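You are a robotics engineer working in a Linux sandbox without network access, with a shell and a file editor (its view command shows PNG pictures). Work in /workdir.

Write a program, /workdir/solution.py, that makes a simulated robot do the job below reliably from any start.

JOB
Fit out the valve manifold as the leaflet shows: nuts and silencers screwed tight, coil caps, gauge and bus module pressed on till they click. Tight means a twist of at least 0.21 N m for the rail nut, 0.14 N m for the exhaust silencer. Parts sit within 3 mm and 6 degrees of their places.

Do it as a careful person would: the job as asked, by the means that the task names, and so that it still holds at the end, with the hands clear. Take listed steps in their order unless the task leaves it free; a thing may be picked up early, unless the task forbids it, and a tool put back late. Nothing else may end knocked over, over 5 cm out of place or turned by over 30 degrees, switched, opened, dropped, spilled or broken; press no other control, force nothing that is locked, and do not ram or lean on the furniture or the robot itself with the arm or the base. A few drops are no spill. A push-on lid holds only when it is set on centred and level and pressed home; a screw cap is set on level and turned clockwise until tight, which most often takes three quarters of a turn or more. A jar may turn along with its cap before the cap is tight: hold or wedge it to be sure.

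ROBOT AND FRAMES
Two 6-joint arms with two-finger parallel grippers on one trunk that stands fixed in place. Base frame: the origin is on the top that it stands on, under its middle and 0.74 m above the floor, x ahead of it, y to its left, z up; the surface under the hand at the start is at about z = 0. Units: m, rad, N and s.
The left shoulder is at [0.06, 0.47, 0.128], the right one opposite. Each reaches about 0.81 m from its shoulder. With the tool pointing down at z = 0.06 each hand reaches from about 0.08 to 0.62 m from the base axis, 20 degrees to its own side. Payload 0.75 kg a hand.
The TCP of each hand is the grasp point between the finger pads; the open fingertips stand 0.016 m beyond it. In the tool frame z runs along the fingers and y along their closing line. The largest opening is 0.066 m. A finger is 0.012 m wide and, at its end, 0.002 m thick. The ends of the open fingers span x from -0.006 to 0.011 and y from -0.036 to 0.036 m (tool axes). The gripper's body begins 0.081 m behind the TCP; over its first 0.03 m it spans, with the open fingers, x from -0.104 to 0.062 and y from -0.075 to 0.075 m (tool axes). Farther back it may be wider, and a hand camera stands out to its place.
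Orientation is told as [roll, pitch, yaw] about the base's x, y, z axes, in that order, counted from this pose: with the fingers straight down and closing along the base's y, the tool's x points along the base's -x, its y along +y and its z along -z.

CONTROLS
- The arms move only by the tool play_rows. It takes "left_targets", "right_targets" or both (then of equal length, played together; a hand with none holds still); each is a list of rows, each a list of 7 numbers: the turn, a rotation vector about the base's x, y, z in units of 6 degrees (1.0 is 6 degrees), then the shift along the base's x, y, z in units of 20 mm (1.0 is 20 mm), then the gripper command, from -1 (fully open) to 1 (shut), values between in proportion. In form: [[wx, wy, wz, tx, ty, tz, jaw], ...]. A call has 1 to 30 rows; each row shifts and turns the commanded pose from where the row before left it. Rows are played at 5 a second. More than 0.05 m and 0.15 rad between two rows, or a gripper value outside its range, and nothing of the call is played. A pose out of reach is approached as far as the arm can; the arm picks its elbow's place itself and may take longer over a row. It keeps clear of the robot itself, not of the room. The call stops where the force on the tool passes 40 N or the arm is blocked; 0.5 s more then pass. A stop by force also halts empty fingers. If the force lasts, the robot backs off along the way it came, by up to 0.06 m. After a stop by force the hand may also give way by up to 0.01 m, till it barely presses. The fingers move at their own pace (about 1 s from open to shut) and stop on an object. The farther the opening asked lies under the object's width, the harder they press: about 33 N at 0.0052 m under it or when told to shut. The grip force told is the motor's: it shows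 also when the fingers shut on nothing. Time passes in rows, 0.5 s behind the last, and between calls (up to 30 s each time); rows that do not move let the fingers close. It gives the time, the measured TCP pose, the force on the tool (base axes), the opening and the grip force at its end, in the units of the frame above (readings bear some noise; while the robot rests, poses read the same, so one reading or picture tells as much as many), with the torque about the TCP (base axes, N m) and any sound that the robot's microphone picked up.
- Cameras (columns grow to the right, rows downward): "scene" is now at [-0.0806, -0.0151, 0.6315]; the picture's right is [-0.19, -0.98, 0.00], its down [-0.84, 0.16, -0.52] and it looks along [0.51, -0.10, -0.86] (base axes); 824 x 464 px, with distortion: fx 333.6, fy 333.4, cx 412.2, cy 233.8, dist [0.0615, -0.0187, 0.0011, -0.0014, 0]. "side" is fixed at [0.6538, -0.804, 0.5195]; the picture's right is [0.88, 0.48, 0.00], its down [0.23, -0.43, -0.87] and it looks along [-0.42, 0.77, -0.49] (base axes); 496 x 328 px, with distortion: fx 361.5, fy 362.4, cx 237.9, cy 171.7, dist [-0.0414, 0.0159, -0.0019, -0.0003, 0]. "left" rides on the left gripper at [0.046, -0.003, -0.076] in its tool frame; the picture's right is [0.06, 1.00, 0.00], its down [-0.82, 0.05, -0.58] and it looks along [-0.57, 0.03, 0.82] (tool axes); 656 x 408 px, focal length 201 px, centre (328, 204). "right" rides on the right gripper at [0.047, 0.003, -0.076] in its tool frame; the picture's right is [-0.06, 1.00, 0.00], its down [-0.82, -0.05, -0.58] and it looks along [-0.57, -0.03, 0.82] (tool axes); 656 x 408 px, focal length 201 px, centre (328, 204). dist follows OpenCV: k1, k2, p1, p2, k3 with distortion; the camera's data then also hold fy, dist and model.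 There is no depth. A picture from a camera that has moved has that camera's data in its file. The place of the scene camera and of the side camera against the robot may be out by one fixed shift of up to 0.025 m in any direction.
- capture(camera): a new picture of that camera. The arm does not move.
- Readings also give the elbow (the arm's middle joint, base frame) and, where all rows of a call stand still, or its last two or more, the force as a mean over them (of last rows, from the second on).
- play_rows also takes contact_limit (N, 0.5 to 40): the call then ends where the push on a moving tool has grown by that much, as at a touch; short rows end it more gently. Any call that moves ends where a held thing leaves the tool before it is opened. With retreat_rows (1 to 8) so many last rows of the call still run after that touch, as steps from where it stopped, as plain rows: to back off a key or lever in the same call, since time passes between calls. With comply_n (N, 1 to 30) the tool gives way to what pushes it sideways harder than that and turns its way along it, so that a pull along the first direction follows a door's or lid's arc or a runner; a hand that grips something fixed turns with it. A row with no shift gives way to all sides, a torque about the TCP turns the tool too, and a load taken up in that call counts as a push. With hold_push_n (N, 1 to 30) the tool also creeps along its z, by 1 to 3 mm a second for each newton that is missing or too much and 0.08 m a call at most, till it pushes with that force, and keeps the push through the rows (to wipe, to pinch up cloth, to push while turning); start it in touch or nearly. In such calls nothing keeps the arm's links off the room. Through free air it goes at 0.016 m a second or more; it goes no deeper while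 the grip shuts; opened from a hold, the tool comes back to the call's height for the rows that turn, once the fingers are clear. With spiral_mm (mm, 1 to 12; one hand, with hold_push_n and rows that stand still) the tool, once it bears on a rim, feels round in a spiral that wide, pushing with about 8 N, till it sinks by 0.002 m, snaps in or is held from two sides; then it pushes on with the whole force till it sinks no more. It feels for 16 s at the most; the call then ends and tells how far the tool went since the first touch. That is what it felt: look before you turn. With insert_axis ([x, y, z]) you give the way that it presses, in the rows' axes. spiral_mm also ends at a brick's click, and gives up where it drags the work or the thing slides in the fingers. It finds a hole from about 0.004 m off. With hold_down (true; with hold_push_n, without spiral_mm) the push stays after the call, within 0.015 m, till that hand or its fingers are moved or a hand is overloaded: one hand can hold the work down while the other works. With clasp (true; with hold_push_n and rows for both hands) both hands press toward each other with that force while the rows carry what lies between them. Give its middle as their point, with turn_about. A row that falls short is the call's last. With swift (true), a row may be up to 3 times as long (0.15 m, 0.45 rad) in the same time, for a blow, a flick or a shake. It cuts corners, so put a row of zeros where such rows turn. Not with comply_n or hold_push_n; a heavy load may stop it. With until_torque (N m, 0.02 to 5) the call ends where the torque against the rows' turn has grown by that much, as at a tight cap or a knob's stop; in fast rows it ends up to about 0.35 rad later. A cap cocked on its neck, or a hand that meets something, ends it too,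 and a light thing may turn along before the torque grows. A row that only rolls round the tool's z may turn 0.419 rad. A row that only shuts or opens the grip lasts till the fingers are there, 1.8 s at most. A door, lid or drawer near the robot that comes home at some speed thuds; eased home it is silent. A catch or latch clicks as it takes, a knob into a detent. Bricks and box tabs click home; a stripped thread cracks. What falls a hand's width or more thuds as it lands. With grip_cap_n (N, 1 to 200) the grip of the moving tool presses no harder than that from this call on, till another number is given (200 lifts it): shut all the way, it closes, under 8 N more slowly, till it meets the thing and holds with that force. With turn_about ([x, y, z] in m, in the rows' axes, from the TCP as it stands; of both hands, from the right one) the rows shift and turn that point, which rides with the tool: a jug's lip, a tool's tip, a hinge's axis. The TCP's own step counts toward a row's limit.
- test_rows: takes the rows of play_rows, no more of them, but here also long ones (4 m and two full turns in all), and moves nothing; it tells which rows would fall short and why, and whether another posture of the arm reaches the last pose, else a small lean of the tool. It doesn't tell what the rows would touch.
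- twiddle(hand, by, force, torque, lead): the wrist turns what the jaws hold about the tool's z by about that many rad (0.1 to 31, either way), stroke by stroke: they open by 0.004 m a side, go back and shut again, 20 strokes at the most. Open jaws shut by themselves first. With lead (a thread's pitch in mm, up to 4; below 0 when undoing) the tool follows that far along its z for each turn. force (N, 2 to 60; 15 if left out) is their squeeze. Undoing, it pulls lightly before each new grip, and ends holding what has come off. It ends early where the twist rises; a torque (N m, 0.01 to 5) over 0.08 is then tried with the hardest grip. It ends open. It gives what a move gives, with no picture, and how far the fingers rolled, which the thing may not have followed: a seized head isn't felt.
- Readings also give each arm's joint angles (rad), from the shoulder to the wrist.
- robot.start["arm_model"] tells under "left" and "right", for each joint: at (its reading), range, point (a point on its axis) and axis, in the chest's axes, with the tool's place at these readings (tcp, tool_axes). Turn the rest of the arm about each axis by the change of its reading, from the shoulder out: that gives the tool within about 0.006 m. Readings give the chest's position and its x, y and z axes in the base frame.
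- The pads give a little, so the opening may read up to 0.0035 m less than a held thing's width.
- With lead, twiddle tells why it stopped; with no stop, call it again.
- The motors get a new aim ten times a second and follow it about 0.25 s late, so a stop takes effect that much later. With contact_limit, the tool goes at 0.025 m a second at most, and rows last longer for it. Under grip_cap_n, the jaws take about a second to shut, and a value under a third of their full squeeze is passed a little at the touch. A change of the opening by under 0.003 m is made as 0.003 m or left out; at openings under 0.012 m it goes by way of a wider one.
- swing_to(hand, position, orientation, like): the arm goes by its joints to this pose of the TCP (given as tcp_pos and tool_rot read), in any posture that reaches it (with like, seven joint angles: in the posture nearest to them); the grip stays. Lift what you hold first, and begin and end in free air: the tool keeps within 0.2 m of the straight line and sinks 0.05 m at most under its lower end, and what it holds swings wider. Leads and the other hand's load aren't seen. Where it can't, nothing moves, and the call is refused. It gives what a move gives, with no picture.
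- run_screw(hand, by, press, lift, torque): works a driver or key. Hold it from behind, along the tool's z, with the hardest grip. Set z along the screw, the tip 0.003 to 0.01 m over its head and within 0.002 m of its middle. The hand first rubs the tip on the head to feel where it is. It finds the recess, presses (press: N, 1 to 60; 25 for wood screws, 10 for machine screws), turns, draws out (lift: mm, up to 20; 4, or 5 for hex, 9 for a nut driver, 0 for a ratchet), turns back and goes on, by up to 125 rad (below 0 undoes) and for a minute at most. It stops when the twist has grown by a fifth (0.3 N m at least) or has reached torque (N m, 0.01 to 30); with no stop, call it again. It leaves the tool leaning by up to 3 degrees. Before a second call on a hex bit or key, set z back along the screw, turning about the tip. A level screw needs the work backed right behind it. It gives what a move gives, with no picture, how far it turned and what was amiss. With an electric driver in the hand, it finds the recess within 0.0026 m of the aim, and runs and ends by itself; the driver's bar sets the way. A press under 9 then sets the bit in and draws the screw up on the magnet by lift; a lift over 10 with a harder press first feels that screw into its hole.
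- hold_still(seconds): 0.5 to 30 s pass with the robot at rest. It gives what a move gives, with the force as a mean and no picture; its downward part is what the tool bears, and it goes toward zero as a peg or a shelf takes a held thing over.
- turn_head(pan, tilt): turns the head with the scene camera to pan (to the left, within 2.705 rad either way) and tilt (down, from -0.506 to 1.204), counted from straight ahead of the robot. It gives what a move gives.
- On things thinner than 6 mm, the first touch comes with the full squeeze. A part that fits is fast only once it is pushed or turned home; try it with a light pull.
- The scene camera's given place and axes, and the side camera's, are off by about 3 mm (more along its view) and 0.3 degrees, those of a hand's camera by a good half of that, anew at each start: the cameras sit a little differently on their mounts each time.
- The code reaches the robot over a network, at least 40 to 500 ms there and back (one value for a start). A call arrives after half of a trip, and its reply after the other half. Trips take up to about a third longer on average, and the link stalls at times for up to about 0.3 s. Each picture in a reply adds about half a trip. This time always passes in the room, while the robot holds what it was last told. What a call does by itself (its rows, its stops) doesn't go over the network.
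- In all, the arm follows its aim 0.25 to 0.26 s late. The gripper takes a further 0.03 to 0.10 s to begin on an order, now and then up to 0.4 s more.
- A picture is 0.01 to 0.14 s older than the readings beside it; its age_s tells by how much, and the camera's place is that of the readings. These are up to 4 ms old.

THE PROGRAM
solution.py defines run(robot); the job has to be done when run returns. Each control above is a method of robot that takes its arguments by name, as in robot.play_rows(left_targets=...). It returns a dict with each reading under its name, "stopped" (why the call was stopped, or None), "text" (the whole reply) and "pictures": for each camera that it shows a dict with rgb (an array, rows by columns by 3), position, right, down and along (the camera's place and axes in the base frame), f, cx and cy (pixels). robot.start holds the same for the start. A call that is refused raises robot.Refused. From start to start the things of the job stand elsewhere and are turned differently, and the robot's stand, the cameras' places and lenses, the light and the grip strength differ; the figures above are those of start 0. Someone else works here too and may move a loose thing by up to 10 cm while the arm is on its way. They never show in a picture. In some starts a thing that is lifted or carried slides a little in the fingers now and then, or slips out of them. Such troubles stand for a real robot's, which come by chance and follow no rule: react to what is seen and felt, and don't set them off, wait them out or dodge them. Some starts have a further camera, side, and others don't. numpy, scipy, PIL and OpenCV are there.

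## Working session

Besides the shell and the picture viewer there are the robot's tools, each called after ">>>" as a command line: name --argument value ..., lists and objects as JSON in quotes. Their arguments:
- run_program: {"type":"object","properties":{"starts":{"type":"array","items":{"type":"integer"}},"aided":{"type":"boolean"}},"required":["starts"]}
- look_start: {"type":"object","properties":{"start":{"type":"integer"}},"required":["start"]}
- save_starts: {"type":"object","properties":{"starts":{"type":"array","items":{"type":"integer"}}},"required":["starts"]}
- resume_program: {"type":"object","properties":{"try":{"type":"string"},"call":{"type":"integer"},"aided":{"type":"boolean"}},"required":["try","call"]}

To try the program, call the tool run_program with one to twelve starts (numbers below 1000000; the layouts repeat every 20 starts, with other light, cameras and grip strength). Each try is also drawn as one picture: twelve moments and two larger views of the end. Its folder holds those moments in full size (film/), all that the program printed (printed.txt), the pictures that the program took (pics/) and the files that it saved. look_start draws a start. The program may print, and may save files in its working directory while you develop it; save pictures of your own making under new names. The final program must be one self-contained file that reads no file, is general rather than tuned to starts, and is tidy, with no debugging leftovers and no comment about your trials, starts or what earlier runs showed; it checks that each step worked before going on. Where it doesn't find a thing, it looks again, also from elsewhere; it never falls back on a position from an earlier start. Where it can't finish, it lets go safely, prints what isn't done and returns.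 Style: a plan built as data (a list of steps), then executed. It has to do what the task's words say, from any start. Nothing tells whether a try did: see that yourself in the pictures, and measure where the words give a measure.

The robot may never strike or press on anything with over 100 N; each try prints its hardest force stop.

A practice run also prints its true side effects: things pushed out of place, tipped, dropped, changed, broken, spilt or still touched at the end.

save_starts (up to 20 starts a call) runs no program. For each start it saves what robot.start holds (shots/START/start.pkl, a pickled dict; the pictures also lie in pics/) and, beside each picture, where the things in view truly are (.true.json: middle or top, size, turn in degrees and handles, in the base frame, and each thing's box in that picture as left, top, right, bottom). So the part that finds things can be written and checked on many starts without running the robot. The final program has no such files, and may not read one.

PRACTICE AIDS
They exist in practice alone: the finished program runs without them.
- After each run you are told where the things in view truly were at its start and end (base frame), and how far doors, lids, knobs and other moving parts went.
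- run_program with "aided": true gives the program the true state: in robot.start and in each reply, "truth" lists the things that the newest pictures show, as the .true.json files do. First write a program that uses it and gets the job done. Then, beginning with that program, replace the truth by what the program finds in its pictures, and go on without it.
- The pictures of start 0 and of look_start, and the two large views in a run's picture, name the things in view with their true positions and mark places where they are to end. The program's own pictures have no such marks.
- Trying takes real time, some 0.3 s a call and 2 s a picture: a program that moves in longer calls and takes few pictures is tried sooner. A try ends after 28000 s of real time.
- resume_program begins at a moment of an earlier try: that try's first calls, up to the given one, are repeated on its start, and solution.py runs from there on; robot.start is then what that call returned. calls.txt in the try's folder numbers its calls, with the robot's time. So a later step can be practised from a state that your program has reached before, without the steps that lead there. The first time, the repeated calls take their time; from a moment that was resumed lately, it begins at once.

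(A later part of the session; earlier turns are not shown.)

```bash
cd /workdir; ls; ls src dev; wc -l src/*.py
```

```text
build.py
crop.py
dev
mont.py
pics
runs
shots
solution.py
src
start0
v
dev:
ba.py
crops.py
ex0.py
ex1.py
exlib.py
geo.py
kin.py
o1
o2
pal.pkl
pal.py
sol.py
t1.pkl
t1.py
t10.py
t11.py
t12.py
t13.py
t14.py
t2.py
t3.pkl
t3.py
t4.py
t5.py
t6.py
t7.py
t8.py
t9.py
trace.py
vt.py

src:
a_geometry.py
b_solids.py
c_shapes.py
d_vision.py
e_arm.py
f_search.py
  102 src/a_geometry.py
  131 src/b_solids.py
  176 src/c_shapes.py
  337 src/d_vision.py
  273 src/e_arm.py
  106 src/f_search.py
 1125 total
```

```bash
cd /workdir; cat src/a_geometry.py src/b_solids.py src/c_shapes.py
```

```text
"""Fits out the valve manifold as its leaflet shows.

The arms' readings are too coarse for the fits, so the hand cameras guide every grasp and every
insertion: models of the manifold and the parts are matched to the edges in each picture.
PLAN, at the end, lists the steps; run() carries them out and checks each before the next.
"""
import itertools
from dataclasses import dataclass, field
from functools import cached_property

import cv2
import numpy as np
from scipy.spatial import ConvexHull

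cv2.setNumThreads(1)

# ------------------------------------------------------------------------------------ geometry

MM = 1e-3
DEG = np.pi / 180
UP = np.array([0.0, 0.0, 1.0])
DOWNWARD = np.diag([-1.0, 1.0, -1.0])
norm = np.linalg.norm


def unit(v):
    return v / np.maximum(norm(v, axis=-1, keepdims=True), 1e-12)


def rot(vector):
    return cv2.Rodrigues(np.array(vector, float))[0]


def rotvec(R):
    axis = np.array([R[2, 1] - R[1, 2], R[0, 2] - R[2, 0], R[1, 0] - R[0, 1]]) / 2
    cosine = (np.trace(R[:3, :3]) - 1) / 2
    if cosine < -0.99:
        return cv2.Rodrigues(np.array(R[:3, :3]))[0].ravel()
    return unit(axis) * np.arctan2(norm(axis), cosine)


def rot_x(a):
    return rot([a, 0, 0])


def rot_y(a):
    return rot([0, a, 0])


def rot_z(a):
    return rot([0, 0, a])


def rot_between(a, b):
    """The least turn that takes direction a to direction b."""
    axis = np.cross(a, b)
    return rot(unit(axis) * np.arctan2(norm(axis), np.dot(a, b)))


def pose(R=np.eye(3), p=(0, 0, 0)):
    T = np.eye(4)
    T[:3, :3], T[:3, 3] = R, p
    return T


def shift(x=0.0, y=0.0, z=0.0):
    return pose(p=(x, y, z))


def inverse(T):
    return pose(T[:3, :3].T, -T[:3, :3].T @ T[:3, 3])


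def apply(T, points):
    return np.asarray(points) @ T[:3, :3].T + T[:3, 3]


def nudge(twist, centre):
    """The motion that turns by twist[:3] about centre and shifts by twist[3:]."""
    R = rot(twist[:3])
    return pose(R, centre - R @ centre + twist[3:])


def twist_between(A, B):
    """The twist about A's origin that takes pose A to pose B."""
    return np.r_[rotvec(B[:3, :3] @ A[:3, :3].T), B[:3, 3] - A[:3, 3]]


def blend(A, B, share):
    return nudge(share * twist_between(A, B), A[:3, 3]) @ A


def heading(T):
    return np.arctan2(T[1, 0] - T[0, 1], T[0, 0] + T[1, 1])


def lean(T):
    return np.arccos(np.clip(T[2, 2], -1, 1))


def wrap(angle, period=2 * np.pi):
    return (angle + period / 2) % period - period / 2


# -------------------------------------------------------------------------------------- solids

# Each colour's mean and spread in (red over green, blue over green, brightness), as logarithms
# and against the colour of the table.
PALETTE = {
    "table": ((0.0, -0.02, -0.2), (0.035, 0.045, 0.33)),
    "metal": ((-0.055, 0.12, -0.3), (0.04, 0.06, 0.42)),
    "white": ((-0.03, 0.055, -0.2), (0.04, 0.065, 0.33)),
    "slate": ((-0.04, 0.1, -0.85), (0.05, 0.11, 0.33)),
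    "black": ((-0.03, -0.03, -1.7), (0.11, 0.22, 0.45)),
    "red": ((1.15, -0.05, -0.9), (0.42, 0.22, 0.4)),
    "blue": ((-0.55, 0.62, -0.8), (0.33, 0.18, 0.4)),
    "green": ((-0.8, -0.55, -1.0), (0.33, 0.28, 0.45)),
    "brass": ((0.17, -0.8, -0.6), (0.07, 0.36, 0.4)),
    "yellow": ((0.11, -0.95, -0.3), (0.07, 0.42, 0.4)),
}
COLOUR = {name: index for index, name in enumerate(PALETTE)}
MAX_FACES = 26


class Solid:
    """The convex hull of some corners (given in mm), with points spread along its edges."""

    def __init__(self, corners, colour, spacing=1.6, tracked=True):
        self.corners = np.array(corners, float) * MM
        self.colour = COLOUR[colour]
        self.middle = (self.corners.min(0) + self.corners.max(0)) / 2
        self.radius = norm(self.corners - self.middle, axis=1).max()
        hull = ConvexHull(self.corners)
        _, first, face = np.unique(hull.equations.round(5) + 0.0, axis=0, return_index=True,
                                   return_inverse=True)
        face = face.ravel()
        self.planes = hull.equations[first]
        self.edges = np.zeros((0, 4, 3))
        for a, neighbours in enumerate(hull.neighbors if tracked else []):
            for opposite, b in enumerate(neighbours):
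                if face[a] < face[b]:
                    start, end = self.corners[np.delete(hull.simplices[a], opposite)]
                    self.add_edge(start, end, self.planes[[face[a], face[b]], :3], spacing * MM)

    def add_edge(self, start, end, normals, spacing):
        """Each row of edges holds a point, the stretch it stands for and both faces' normals."""
        length = norm(end - start)
        if length > 0.75 * MM:
            count = max(1, round(length / spacing))
            step = (end - start) / count
            rows = [[start + (k + 0.5) * step, step, *normals] for k in range(count)]
            self.edges = np.concatenate([self.edges, rows])


def block(x, y, z, colour, cut=0.0, **options):
    """A box over the ranges x, y and z; cut takes off its upright corners."""
    outline = {(a + da * dx, b + db * dy) for a, da in zip(x, (cut, -cut))
               for b, db in zip(y, (cut, -cut)) for dx, dy in ((1, 0), (0, 1))}
    return Solid([(*xy, h) for xy in sorted(outline) for h in z], colour, **options)


def drum(radius, z, colour, at=(0, 0), sides=24, top=None, **options):
    """An upright cylinder or cone; with six sides, radius is half the width across the flats."""
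    angles = (np.arange(sides) + 0.5) * 2 * np.pi / sides
    stretch = np.cos(np.pi / sides) ** (-1 if sides == 6 else -2 / 3)
    ring = np.c_[np.cos(angles), np.sin(angles)] * stretch
    rings = zip((radius, top or radius), z)
    return Solid([(*(at + r * xy), h) for r, h in rings for xy in ring], colour, **options)


def both(half, middle=0.0):
    return middle - half, middle + half


class Shape:
    """A rigid thing made of solids, packed into arrays."""

    def __init__(self, *solids):
        self.solids = solids
        self.planes = np.array([np.resize(s.planes, (MAX_FACES, 4)) for s in solids])
        self.middles = np.array([s.middle for s in solids])
        self.radii = np.array([s.radius for s in solids])
        self.colours = np.array([s.colour for s in solids])
        self.corners = np.concatenate([s.corners for s in solids])
        self.edges = np.concatenate([s.edges for s in solids])
        self.sharp = np.einsum("ij,ij->i", self.edges[:, 2], self.edges[:, 3]) < 0.3
        self.low, self.high = self.corners.min(0), self.corners.max(0)
        self.middle = (self.low + self.high) / 2
        self.radius = norm(self.corners - self.middle, axis=1).max()

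    def edges_facing(self, eye):
        """Indices of the outline and the creases that face an eye in the shape's frame."""
        view = eye - self.edges[:, 0]
        a, b = (np.einsum("ij,ij->i", view, self.edges[:, k]) > 0 for k in (2, 3))
        return np.flatnonzero((a != b) | (a & self.sharp))

    def distance(self, points):
        """A lower bound on how far each point, in the shape's frame, lies outside it."""
        heights = self.planes[:, :, :3] @ points.T + self.planes[:, :, 3:]
        return heights.max(1).min(0)


def cast(placed, eye, rays):
    """Where unit rays from eye first meet one of the (shape, pose) pairs.

    Gives each ray's range, colour, face normal and index into placed (-1 for none).
    """
    normals, gaps, middles = [], [], []
    for shape, T in placed:
        normals.append(shape.planes[:, :, :3] @ T[:3, :3].T)
        gaps.append(shape.planes[:, :, 3] + normals[-1] @ (eye - T[:3, 3]))
        middles.append(apply(T, shape.middles) - eye)
    normals, gaps, middles = (np.concatenate(a).astype("f4") for a in (normals, gaps, middles))
    radii = np.concatenate([shape.radii for shape, _ in placed])
    colours = np.concatenate([shape.colours for shape, _ in placed])
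    owners = np.concatenate([[k] * len(shape.radii) for k, (shape, _) in enumerate(placed)])
    rays = rays.astype("f4")
    tangent = (middles ** 2).sum(1) - radii ** 2
    ray, solid = np.nonzero(rays @ middles.T > np.where(tangent > 0, np.abs(tangent) ** 0.5, -9))
    slope = (normals[solid] @ rays[ray, :, None])[:, :, 0]
    reach = -gaps[solid] / np.where(slope == 0, 1e-12, slope)
    entries = np.where(slope < 0, reach, -np.inf)
    face = entries.argmax(1)
    entry = entries[np.arange(len(face)), face]
    hits = np.flatnonzero((entry > 0) & (entry < np.where(slope >= 0, reach, np.inf).min(1)))
    hits = hits[np.argsort(-entry[hits])]
    ranges, normal = np.full(len(rays), np.inf), np.tile(UP, (len(rays), 1))
    colour, owner = np.full(len(rays), COLOUR["table"]), np.full(len(rays), -1)
    ranges[ray[hits]] = entry[hits]
    normal[ray[hits]] = normals[solid[hits], face[hits]]
    colour[ray[hits]] = colours[solid[hits]]
    owner[ray[hits]] = owners[solid[hits]]
    return ranges, colour, normal, owner


# -------------------------------------------------------------------------------------- shapes

# The manifold's frame: x runs from station 1 to station 6, y to the back, z up from the table.
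STATIONS = [(34 * k - 85, -24) for k in range(6)]
STUDS = [(-122, -37), (122, -37)]
PORTS = [(-22, 38), (45, 38), (110, 38)]
CONNECTOR = (-100, 38)
RACK_HOLES = [(227.3, 61.5), (287.2, 61.5), (355, 61.5)]
DECK, RACK_TOP = 28, 14


def manifold_shape():
    def above(low, high):
        return DECK + low, DECK + high

    solids = [block(both(145), (-72, 74), (8, DECK), "metal", spacing=4),
              block(both(163.3), (-72, 74), (0, 8), "slate", cut=3, tracked=False),
              block(both(16.8, CONNECTOR[0]), both(6.8, CONNECTOR[1]), above(0, 7.7), "black")]
    for x, y in STATIONS:
        solids += [block(both(9.2, x), both(24.65, y), above(0, 0.4), "black", cut=1.2, spacing=2.5),
                   block(both(2.5, x), both(15, y), above(0, 5), "metal", tracked=False),
                   block(both(6, x), (-83, -72), (12, 24), "brass", tracked=False)]
    for at in STUDS:
        solids += [drum(6, above(0, 31.5), "metal", at, sides=6, tracked=False),
                   drum(4, above(31.5, 60), "metal", at, sides=8, tracked=False)]
    solids += [drum(5.3, above(0, 0.05), "black", at, sides=16) for at in PORTS]
    return Shape(*solids)


def leaflet_shape():
    """The leaflet on its stand, with its two darkest pictures; the origin is mid lower edge."""
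    def slab(outline, colour, depths):
        corners = np.array([(*xy, depth) for xy in outline for depth in depths])
        return Solid(corners @ rot_x(60 * DEG).T, colour, spacing=6)

    return Shape(slab(itertools.product(both(211), (0, 302)), "white", (-3, 0)),
                 slab(itertools.product((58, 197), (15, 81)), "slate", (0, 0.2)),
                 slab([(-94, 41), (25, 12), (46, 50), (-70, 74)], "slate", (0, 0.2)),
                 Solid([(x, *yz) for x in both(205) for yz in ((6, 0), (153, 255), (200, 0))],
                       "white", tracked=False))


MANIFOLD, LEAFLET = manifold_shape(), leaflet_shape()
RACK = Shape(block((200.3, 386), (38.5, 84.4), (0, RACK_TOP), "slate", cut=2, spacing=3),
             *(drum(5.8, (RACK_TOP, RACK_TOP + 0.05), "black", at, sides=12) for at in RACK_HOLES))
TRUNK = Shape(drum(52, (0, 35), "slate", sides=12), drum(34, (35, 95), "slate", sides=12),
              Solid([(x - z / 4, y, z) for x in both(17, 16) for y in both(17) for z in (95, 500)],
                    "slate"),
              *(solid for y in (-470, 470) for solid in (
                  drum(104, (0, 22), "black", (60, y), sides=8),
                  drum(68, (22, 85), "black", (60, y), sides=8),
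                  block((-142, 0), both(52, y), (0, 50), "black"))))
# The arm's links, each with z along it from its own joint; the hand's is in the tool frame.
LINKS = [Shape(block(both(35), both(55), (-45, 80), "black"),
               block(both(20), both(22), (80, 270), "black"),
               block((-28, 85), both(55), (262, 330), "black")),
         Shape(block(both(28), both(55), (-25, 70), "black"),
               block(both(32), both(32), (70, 330), "black")),
         Shape(block((-40, 72), both(75), (-125, -79), "black"),
               block((-45, 60), both(36), (-215, -125), "black"))]


def finger_shape(side):
    """One finger in the tool frame, with the gripper shut."""
    def piece(*levels):
        return Solid([(x, side * y, z) for z, xs, ys in levels for x in xs for y in ys], "black",
                     tracked=False)

    return Shape(piece((16.5, (-5, 6.2), (0, 1.5)), (-44, (-28, 18.5), (5.8, 26.2))),
                 piece((-38, (-25, 17), (5.3, 24)), (-44, (-29, 23), (6, 26.5)),
                       (-49, (-31, 25.3), (6.5, 26.5)), (-55, (-29, 23.6), (7, 26.5)),
                       (-59, (-22, 18), (7, 26.5))),
                 piece((-58, (-21, 17.3), (7, 26.5)), (-81, (-21, 17.3), (7, 26.5))))


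FINGERS = {side: finger_shape(side) for side in (-1, 1)}


def fingers(tool, opening):
    return [(shape, tool @ shift(y=side * opening / 2)) for side, shape in FINGERS.items()]


def hand_points():
    """Points all over the gripper, the side of the jaw that each moves with, and its margin."""
    points = []
    for z in (16.5, 11, 5, -2, -10, -20, -32, -44, -60):
        share = min((16.5 - z) / 60.5, 1)
        xs = np.linspace(-4.5 - 25 * share, 6 + 15 * share, 3 + int(3.9 * share))
        points += [(x, side * y, z, side, 4 * share) for x in xs for side in (-1, 1)
                   for y in (5.8 * share, 1.8 + 23 * share)]
    points += [(x, y, -81, 0, 10) for x in np.linspace(-104, 62, 8) for y in np.linspace(-75, 75, 7)]
    points += [(x, y, z, 0, 10) for z in (-115, -160) for x in (-104, -20, 70) for y in (-75, 0, 75)]
    points = np.array(points, float)
    return points[:, :3] * MM, np.outer(points[:, 3], [0, 0.5, 0]), points[:, 4] * MM


HAND_POINTS, HAND_SIDES, HAND_MARGINS = hand_points()


@dataclass(eq=False)
class Kind:
    """A kind of part; its frame stands on the middle of its underside.

    folds is how often a full turn about z brings it onto itself, and 24 stands for round.
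    grips lists where the pads may go, as (place, closing axis, width, dislike), in mm.
    falls lists the turns about x and y, in degrees, in which it can lie when it isn't upright.
    """
    name: str
    count: int
    colour: str
    shape: Shape
    folds: int
    grips: list
    falls: tuple

    @cached_property
    def rests(self):
        """Its poses on a level top, upright first, with its main colour over the origin."""
        main = next(s.middle for s in self.shape.solids if s.colour == COLOUR[self.colour])
        turns = [rot_x(a * DEG) @ rot_y(b * DEG) for a, b in ((0, 0), *self.falls)]
        return [pose(R, [*-(R @ main)[:2], -(self.shape.corners @ R[2]).min()])
                for R in turns]

    def twins(self, T):
        return np.array([T @ pose(rot_z(2 * np.pi * k / self.folds)) for k in range(self.folds)])


ROUND = 24
ANY_FACE = ((0, 90), (0, -90), (90, 0), (-90, 0), (0, 180))


def valve_kind(colour, count):
    shape = Shape(block(both(10), (-26, 4), (0, 33.8), colour),
                  block(both(10), (4, 26), (0, 8.8), colour),
                  block(both(10), (4, 25.9), (8.8, 29.9), "white"),
                  block(both(4.2), both(4.2, 15), (29.9, 38), "brass"))
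    grips = [((0, 0, 21), "x", 20, 0), ((0, -13, 21), "x", 20, 0.3), ((0, 13, 20), "x", 20, 0.4),
             ((0, 0, 19), "y", 52, 0.8)]
    return Kind(f"{colour} valve", count, colour, shape, 1, grips, ANY_FACE)


BLUE_VALVE, GREEN_VALVE = valve_kind("blue", 3), valve_kind("green", 2)
PLATE = Kind("blanking plate", 1, "red",
             Shape(block(both(10), both(26), (0, 8.8), "red"),
                   block(both(9.9), (-24, -2.5), (8.8, 34), "red")),
             1, [((0, -11, 21), "x", 20, 0), ((0, -13, 23), "y", 21.5, 0.8)], ANY_FACE)
RAIL = Kind("clamp rail", 1, "metal",
            Shape(block(both(134), both(9), (0, 11.8), "metal", spacing=3),
                  *(drum(4.6, (11.8, 11.85), "black", (x, 0), sides=12) for x in both(122))),
            2, [((x, 0, 10.5), "y", 18, abs(x) / 50) for x in (0, -25, 25, -50, 50)], ((90, 0),))
NUT = Kind("rail nut", 2, "red", Shape(drum(13.7, (0, 16), "red")),
           ROUND, [((0, 0, 11.5), "any", 28, 0)], ((0, 90),))
SILENCER = Kind("exhaust silencer", 2, "brass",
                Shape(drum(4.5, (0, 9), "brass", sides=12),
                      drum(11.7, (9, 21), "brass", sides=12, tracked=False),
                      drum(10.6, (21, 45), "brass", top=9.57), drum(9.55, (45, 47), "brass", top=8)),
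                ROUND, [((0, 0, 31), "any", 20.5, 0)], ((0, 92),))
BUS_MODULE = Kind("bus module", 1, "yellow",
                  Shape(block(both(27.05), both(20.2), (0, 36.1), "yellow", cut=1.5),
                        *(solid for x in both(14.55) for solid in (
                            drum(6.2, (36.1, 44.4), "yellow", (x, 0), sides=12, tracked=False),
                            drum(6.2, (44.4, 44.45), "metal", (x, 0), sides=12),
                            drum(4.1, (44.4, 44.55), "black", (x, 0), sides=12)))),
                  2, [((0, 0, 21), "y", 40, 0), ((0, 0, 21), "x", 54, 0.4)], ANY_FACE[::2])
GAUGE = Kind("gauge", 1, "black",
             Shape(drum(4.5, (0, 10), "brass", sides=12, tracked=False),
                   drum(9.5, (10, 19.8), "brass", sides=12, tracked=False),
                   drum(20.5, (19.8, 37), "black"), drum(18.55, (37, 37.5), "white")),
             ROUND, [((0, 0, 28), "any", 41, 0)], ((0, 51), (0, 90), (0, 180)))
CAP = Kind("coil cap", 5, "black",
           Shape(block(both(9), both(9), (0, 24.6), "black"),
                 drum(2.9, (24.6, 25.1), "yellow", sides=12)),
           4, [((0, 0, 13), "x", 18, 0), ((0, 0, 13), "y", 18, 0)], ((0, 90), (0, 180)))
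KINDS = [BUS_MODULE, BLUE_VALVE, GREEN_VALVE, PLATE, NUT, SILENCER, GAUGE, CAP, RAIL]
```

```bash
cd /workdir; cat src/d_vision.py
```

```text
# ------------------------------------------------------------------------------------ pictures

def sample(image, uv):
    """The image's values at the places uv, an array of any shape that ends in (column, row)."""
    flat = np.nan_to_num(uv.reshape(-1, 2)).clip(-9, 9999).astype("f4")
    grid = np.resize(flat, (len(flat) // 256 + 1, 256, 2))
    values = cv2.remap(image, grid, None, cv2.INTER_LINEAR, borderMode=cv2.BORDER_REPLICATE)
    values = values.reshape(-1, *image.shape[2:])[:len(flat)]
    return values.reshape(*uv.shape[:-1], *image.shape[2:])


def camera_pose(data):
    axes = np.array([data["right"], data["down"], data["along"]]).T
    return pose(rot(rotvec(axes)), data["position"])


class Picture:
    """One picture with its camera. A hand's camera also knows its fingers, which hide things."""

    MEANS, SPREADS = (np.array(column, "f4") for column in zip(*PALETTE.values()))

    def __init__(self, data):
        self.rgb = np.asarray(data["rgb"], "f4")
        self.size = np.array(self.rgb.shape[1::-1])
        self.focal = np.array([data["f"], data.get("fy", data["f"])])
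        self.centre = np.array([data["cx"], data["cy"]]) - 0.5
        self.dist = np.array(data.get("dist", np.zeros(5)), float)
        self.pose = camera_pose(data)
        self.data = data  # DEV
        self.riders = []
        balanced = self.rgb / self.table_colour()
        self.smooth = cv2.GaussianBlur(balanced, (0, 0), 0.6)
        red, green, blue = cv2.split(np.log(self.smooth + 0.08))
        self.tones = cv2.merge([red - green, blue - green, np.log(self.smooth.mean(2) + 0.08)])

    def table_colour(self):
        """The colour of the lit table: the warmest of the large pale areas before the robot."""
        uv = np.mgrid[2:self.size[0]:6, 2:self.size[1]:6].reshape(2, -1).T
        pixels = sample(cv2.blur(self.rgb, (5, 5)), uv) + 1
        red, blue = np.log(pixels[:, 0] / pixels[:, 1]), np.log(pixels[:, 2] / pixels[:, 1])
        pale = (np.abs(red) < 0.25) & (np.abs(blue + 0.1) < 0.33) & (pixels[:, 1] > 70)
        near = pale & (np.abs(self.on_level(uv, 0)[:, :2] - [0.25, 0]) < [0.35, 0.5]).all(1)
        chosen = near if near.sum() > 300 else pale
        if chosen.sum() < 30:
            return np.array([200.0, 195.0, 170.0], "f4")
        pixels, warmth = pixels[chosen], (red - blue)[chosen]
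        pixels = pixels[warmth > np.percentile(warmth, 93) - 0.08]
        return np.median(pixels[pixels[:, 1] >= np.median(pixels[:, 1])], axis=0)

    def project(self, points):
        """Pixels of points in the camera's frame."""
        xy = points[..., :2] / np.maximum(points[..., 2:], 1e-3)
        if self.dist.any():
            k1, k2, p1, p2, k3 = self.dist
            r2 = np.minimum((xy ** 2).sum(-1, keepdims=True), 3.5)
            radial = 1 + r2 * (k1 + r2 * (k2 + r2 * k3)) + 2 * (xy @ [[p2], [p1]])
            xy = xy * radial + r2 * [p2, p1]
        return xy * self.focal + self.centre

    def pixels(self, points):
        return self.project(apply(inverse(self.pose), points))

    def rays(self, uv):
        """Unit rays, in the camera's frame, through pixels."""
        xy = (np.reshape(uv, (-1, 2)) - self.centre) / self.focal
        if self.dist.any() and len(xy):
            xy = cv2.undistortPoints(xy[:, None], np.eye(3), self.dist)[:, 0]
        return unit(np.c_[xy, np.ones(len(xy))])

    def on_level(self, uv, height):
        """The points at a height that the pixels show."""
        rays, eye = self.rays(uv) @ self.pose[:3, :3].T, self.pose[:3, 3]
        return eye + rays * ((height - eye[2]) / np.minimum(rays[:, 2:], -1e-3))

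    def holds(self, uv, margin=3):
        return ((uv >= margin) & (uv < self.size - margin)).all(-1)

    def likeness(self, tones, colour):
        """How well tones go with a colour, from 0 to 1."""
        misfit = (((tones - self.MEANS[colour]) / self.SPREADS[colour]) ** 2).sum(-1)
        return 1 / (1 + (misfit / 12) ** 2)

    @cached_property
    def shares(self):
        """For each colour a map of how likely each pixel is to show it."""
        tones = cv2.split(self.tones)
        maps = []
        for means, spreads in zip(self.MEANS, self.SPREADS):
            misfit = sum(np.square((t - m) / s) for t, m, s in zip(tones, means, spreads))
            maps.append(1 / np.square(np.square(1 + misfit / 8)))
        maps = np.array(maps)
        return (maps / np.maximum(maps.max(0), 0.02)).astype("f2")

    def cover(self, placed, colours=PALETTE):
        """A mask of the pixels taken by those solids of the placed shapes that have the colours."""
        mask = np.zeros(self.size[::-1], "u1")
        wanted = [COLOUR[name] for name in colours]
        for shape, T in self.in_view(placed):
            for solid in shape.solids:
                corners = apply(T, solid.corners)
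                if solid.colour in wanted and corners[:, 2].max() > 0.02:
                    uv = np.rint(self.project(corners)).clip(-30000, 30000).astype("i4")
                    cv2.fillConvexPoly(mask, cv2.convexHull(uv), 1)
        return cv2.dilate(mask, np.ones((5, 5), "u1")) > 0

    def behind_or_before(self, shape, T, placed, slack=0.03):
        """Those placed shapes that may overlap a shape in the picture."""
        def cone(shape, T, slack=0.0):
            ray = apply(T, shape.middle) - self.pose[:3, 3]
            sine = (shape.radius + slack) / norm(ray)
            return unit(ray), np.arcsin(sine) if sine < 1 else np.pi

        axis, width = cone(shape, T, slack)
        return [other for other in placed for ray, spread in [cone(*other)]
                if np.arccos(np.clip(axis @ ray, -1, 1)) < width + spread]

    def in_view(self, placed):
        """The (shape, pose) pairs in the camera's frame, followed by what rides with it."""
        to_camera = inverse(self.pose)
        return [(shape, to_camera @ T) for shape, T in placed] + self.riders


@dataclass
class Outline:
    """The visible edge points of some placed shapes, and the colours due on either side."""
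    owner: np.ndarray
    local: np.ndarray
    uv: np.ndarray
    normal: np.ndarray
    weight: np.ndarray
    sides: np.ndarray


def outline(picture, placed, tracked, gap=1.3, most=2000):
    """The outline of those placed shapes whose indices are in tracked."""
    placed = picture.in_view(placed)
    owner, local, points, ends = [], [], [], []
    for k in tracked:
        shape, T = placed[k]
        edges = shape.edges[shape.edges_facing(inverse(T)[:3, 3])]
        owner.append(np.full(len(edges), k))
        local.append(edges[:, 0])
        points.append(apply(T, edges[:, 0]))
        ends.append(apply(T, edges[:, 0] + edges[:, 1]))
    owner, local, points, ends = map(np.concatenate, (owner, local, points, ends))
    uv = picture.project(points)
    along = picture.project(ends) - uv
    keep = np.flatnonzero(picture.holds(uv) & (points[:, 2] > 0.02))
    keep = keep[::len(keep) // most + 1]
    owner, local, points, uv, along = (a[keep] for a in (owner, local, points, uv, along))
    normal = unit(along[:, ::-1] * [1, -1])
    probes = np.concatenate([uv, uv - gap * normal, uv + gap * normal])
    ranges, colour, face, hit = (a.reshape(3, len(uv), *a.shape[1:])
                                 for a in cast(placed, np.zeros(3), picture.rays(probes)))
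    keep = ranges[0] > norm(points, axis=1) - 0.7 * MM
    keep &= (hit[1] == owner) | (hit[2] == owner)
    alike = colour[1] == colour[2]
    keep &= ~alike | (((face[1] * face[2]).sum(1) < 0.5) & (colour[1] != COLOUR["black"]))
    weight = np.minimum(norm(along, axis=1) / 3, 1.2) * np.where(alike, 0.4, 1.0)
    return Outline(*(a[keep] for a in (owner, local, uv, normal, weight, colour[1:].T)))


def edge_candidates(picture, line, span, count=3):
    """The best edges across each outline point: their offsets, merits and steps in brightness."""
    steps = np.arange(-span - 3, span + 3.01, 0.5)
    places = line.uv[:, None] + steps[:, None] * line.normal[:, None]
    aside = line.normal[:, None, ::-1] * [0.9, -0.9]
    profile = sum(sample(picture.smooth, places + k * aside) for k in (-1, 0, 1)) / 3
    change = profile[:, 3:] + profile[:, 2:-1] - profile[:, 1:-2] - profile[:, :-3]
    strength = norm(change, axis=2)
    tones = sample(picture.tones, places)
    before, after = (picture.likeness(tones, line.sides[:, k, None]) for k in (0, 1))
    left, middle, right = strength[:, 3:-5], strength[:, 4:-4], strength[:, 5:-3]
    agreement = (np.maximum(before[:, :-11], before[:, 2:-9])
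                 * np.maximum(after[:, 9:-2], after[:, 11:]))
    merit = middle ** 2 / (middle ** 2 + 0.12 ** 2) * agreement
    merit *= (middle > left) & (middle >= right)
    vertex = 0.25 * (right - left) / np.maximum(2 * middle - left - right, 1e-6)
    offsets = steps[5:-6] + 0.25 + vertex.clip(-0.25, 0.25)
    shade = profile.mean(2) + 0.03
    contrast = (shade[:, 10:-1] - shade[:, 1:-10]) / (shade[:, 10:-1] + shade[:, 1:-10])
    best = np.argsort(-merit, axis=1)[:, :count]
    return [np.take_along_axis(a, best, 1) for a in (offsets, merit, contrast)]


def leeway(degrees, millimetres):
    """A freedom to turn about and shift along x, y and z by so much."""
    spreads = np.r_[np.broadcast_to(degrees, 3) * DEG, np.broadcast_to(millimetres, 3) * MM]
    return np.diag(spreads)[:, spreads > 0]


@dataclass
class Sighting:
    """A shape to match to a picture.

    freedom is a 6 x n matrix whose columns are the twists, about the shape's middle, by which
    its pose is in doubt; None means that it stands still in the room. A carried shape moves
    with the camera. support and extent come out of the match: the share of its outline that was
    found, and how much outline was due.
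    """
    shape: Shape
    pose: np.ndarray
    freedom: np.ndarray = None
    carried: bool = False
    trust: float = 1.0
    support: float = 0.0
    extent: float = 0.0
    doubt: np.ndarray = None


def match(picture, sightings, camera_freedom=None, pivot=None, spans=(7, 3, 2)):
    """Moves the camera and the sightings so that their outlines fall on the picture's edges.

    The camera's freedom is about pivot. Gives the covariance that is left of its twist.
    """
    camera_freedom = np.zeros((6, 0)) if camera_freedom is None else camera_freedom
    pivot = picture.pose[:3, 3].copy() if pivot is None else pivot
    freedoms = [camera_freedom] + [np.zeros((6, 0)) if s.freedom is None else s.freedom
                                   for s in sightings]
    stops = np.cumsum([0] + [f.shape[1] for f in freedoms])
    slots = [slice(a, b) for a, b in zip(stops, stops[1:])]
    camera, starts = picture.pose.copy(), [s.pose.copy() for s in sightings]
    middles = [apply(s.pose, s.shape.middle) for s in sightings]
    tracked = [k for k, s in enumerate(sightings) if s.trust > 0]
    trust = np.array([s.trust for s in sightings])
    state = np.zeros(stops[-1] + 1)
    information = np.eye(len(state))

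    def place():
        motion = nudge(camera_freedom @ state[slots[0]], pivot)
        picture.pose = motion @ camera
        for s, start, middle, freedom, slot in zip(sightings, starts, middles, freedoms[1:],
                                                   slots[1:]):
            s.pose = nudge(freedom @ state[slot], middle) @ start if freedom.size else start
            if s.carried:
                s.pose = motion @ s.pose

    def linearise(line):
        """How far each point now lies along its search line, and the slopes of that."""
        points = np.zeros_like(line.local)
        for k in tracked:
            points[line.owner == k] = apply(sightings[k].pose, line.local[line.owner == k])
        seen = apply(inverse(picture.pose), points)
        across = line.normal * picture.focal / seen[:, 2:]
        pull = np.c_[across, -(across * seen[:, :2]).sum(1) / seen[:, 2]] @ picture.pose[:3, :3].T
        slopes = np.zeros((len(points), len(state)))
        for k in tracked:
            rows = line.owner == k
            movers = [(1, middles[k], k + 1)] + [(-1, pivot, 0)] * (not sightings[k].carried)
            for sign, centre, index in movers:
                if freedoms[index].size:
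                    lever = np.c_[np.cross(points[rows] - centre, pull[rows]), pull[rows]]
                    slopes[rows, slots[index]] = sign * lever @ freedoms[index]
        return ((picture.project(seen) - line.uv) * line.normal).sum(1), slopes

    for span in spans:
        line = outline(picture, [(s.shape, s.pose) for s in sightings], tracked)
        if len(line.uv) < 3:
            found = np.zeros(len(line.uv))
            break
        offsets, merit, contrast = edge_candidates(picture, line, span)
        for width in np.geomspace(span / 2, 0.55, 6 if span > 3 else 3):
            moved, slopes = linearise(line)
            gaps = offsets - moved[:, None] - BLOOM * state[-1] * contrast
            shares = merit * np.exp(-0.5 * (gaps / width) ** 2)
            found = np.minimum(2.5 * (merit * (np.abs(gaps) < 1.1)).max(1), 1)
            total = shares.sum(1) + 1e-9
            slopes[:, -1] = BLOOM * (shares * contrast).sum(1) / total
            weight = line.weight * trust[line.owner] * total / (total + 0.15) / width ** 2
            information = slopes.T @ (slopes * weight[:, None]) + np.eye(len(state))
            wanted = (shares * gaps).sum(1) / total
            state += np.linalg.solve(information, slopes.T @ (weight * wanted) - state)
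            place()
    covariance = np.linalg.inv(information)
    doubts = [f @ covariance[slot, slot] @ f.T for f, slot in zip(freedoms, slots)]
    for k in tracked:
        weight = line.weight * (line.owner == k)
        sightings[k].extent = weight.sum()
        sightings[k].support = weight @ found / max(weight.sum(), 1e-9)
        sightings[k].doubt = doubts[k + 1]
    picture.bloom = BLOOM * state[-1]  # DEV
    return doubts[0]


BLOOM = 0.3


def best_turn(picture, placed, turns, gap):
    """Which of some turns of the camera best lays the first shape's colours on the picture.

    Looks gap pixels to either side of the outline. Gives the score, from 0 to 1, and the turn.
    """
    line = outline(picture, placed, [0], gap, most=260)
    keep = line.sides[:, 0] != line.sides[:, 1]
    if keep.sum() < 8:
        return 0.0, np.eye(3)
    score = line.weight[keep] / line.weight[keep].sum()
    for side, sign in enumerate((-1, 1)):
        rays = picture.rays(line.uv[keep] + sign * gap * line.normal[keep])
        uv = picture.project(rays.astype("f4") @ turns)
        column, row = np.rint(uv).clip(0, picture.size - 1).astype(int).transpose(2, 0, 1)
        share = picture.shares[line.sides[keep, side], row, column]
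        score = score * np.where(picture.holds(uv), share, 0.5)
    score = score.sum(1)
    return score.max(), turns[score.argmax()].astype(float)


def turns_about(ray, step, count, rolls=(0,)):
    """A grid of turns that swing a ray aside by up to count steps, and roll about it."""
    axes = rot_between(UP, unit(ray)) * step
    steps = range(-count, count + 1)
    return np.array([rot(axes @ v) for v in itertools.product(steps, steps, rolls)], "f4")


def turn_to_fit(picture, placed, reach):
    """Turns a camera that may be far off, by up to reach, till the first shape roughly fits."""
    ray = apply(inverse(picture.pose), placed[0][1][:3, 3])
    for step, gap in ((reach / 7, 3.5), (reach / 20, 2.0)):
        _, turn = best_turn(picture, placed, turns_about(ray, step, 7, range(-4, 5, 2)), gap)
        picture.pose = picture.pose @ pose(rot(rotvec(turn)))


def scan(picture, shape, poses, others, reach, step):
    """Slides each of some poses, level, by up to reach; gives (score, pose) pairs, best first."""
    results, turns, aimed = [], None, None
    for T in poses:
        middle = apply(T, shape.middle)
        ray = apply(inverse(picture.pose), middle)
        if aimed is None or norm(ray - aimed) > 0.02:
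            turns, aimed = turns_about(ray, step / norm(ray), round(reach / step)), ray
        gap = max(1.3, 0.8 * step * picture.focal[0] / norm(ray))
        score, turn = best_turn(picture, [(shape, T)] + others, turns, gap)
        found = picture.on_level(picture.project(ray @ turn), middle[2])[0]
        results.append((score, shift(*(found - middle)) @ T))
    return sorted(results, key=lambda result: -result[0])
```

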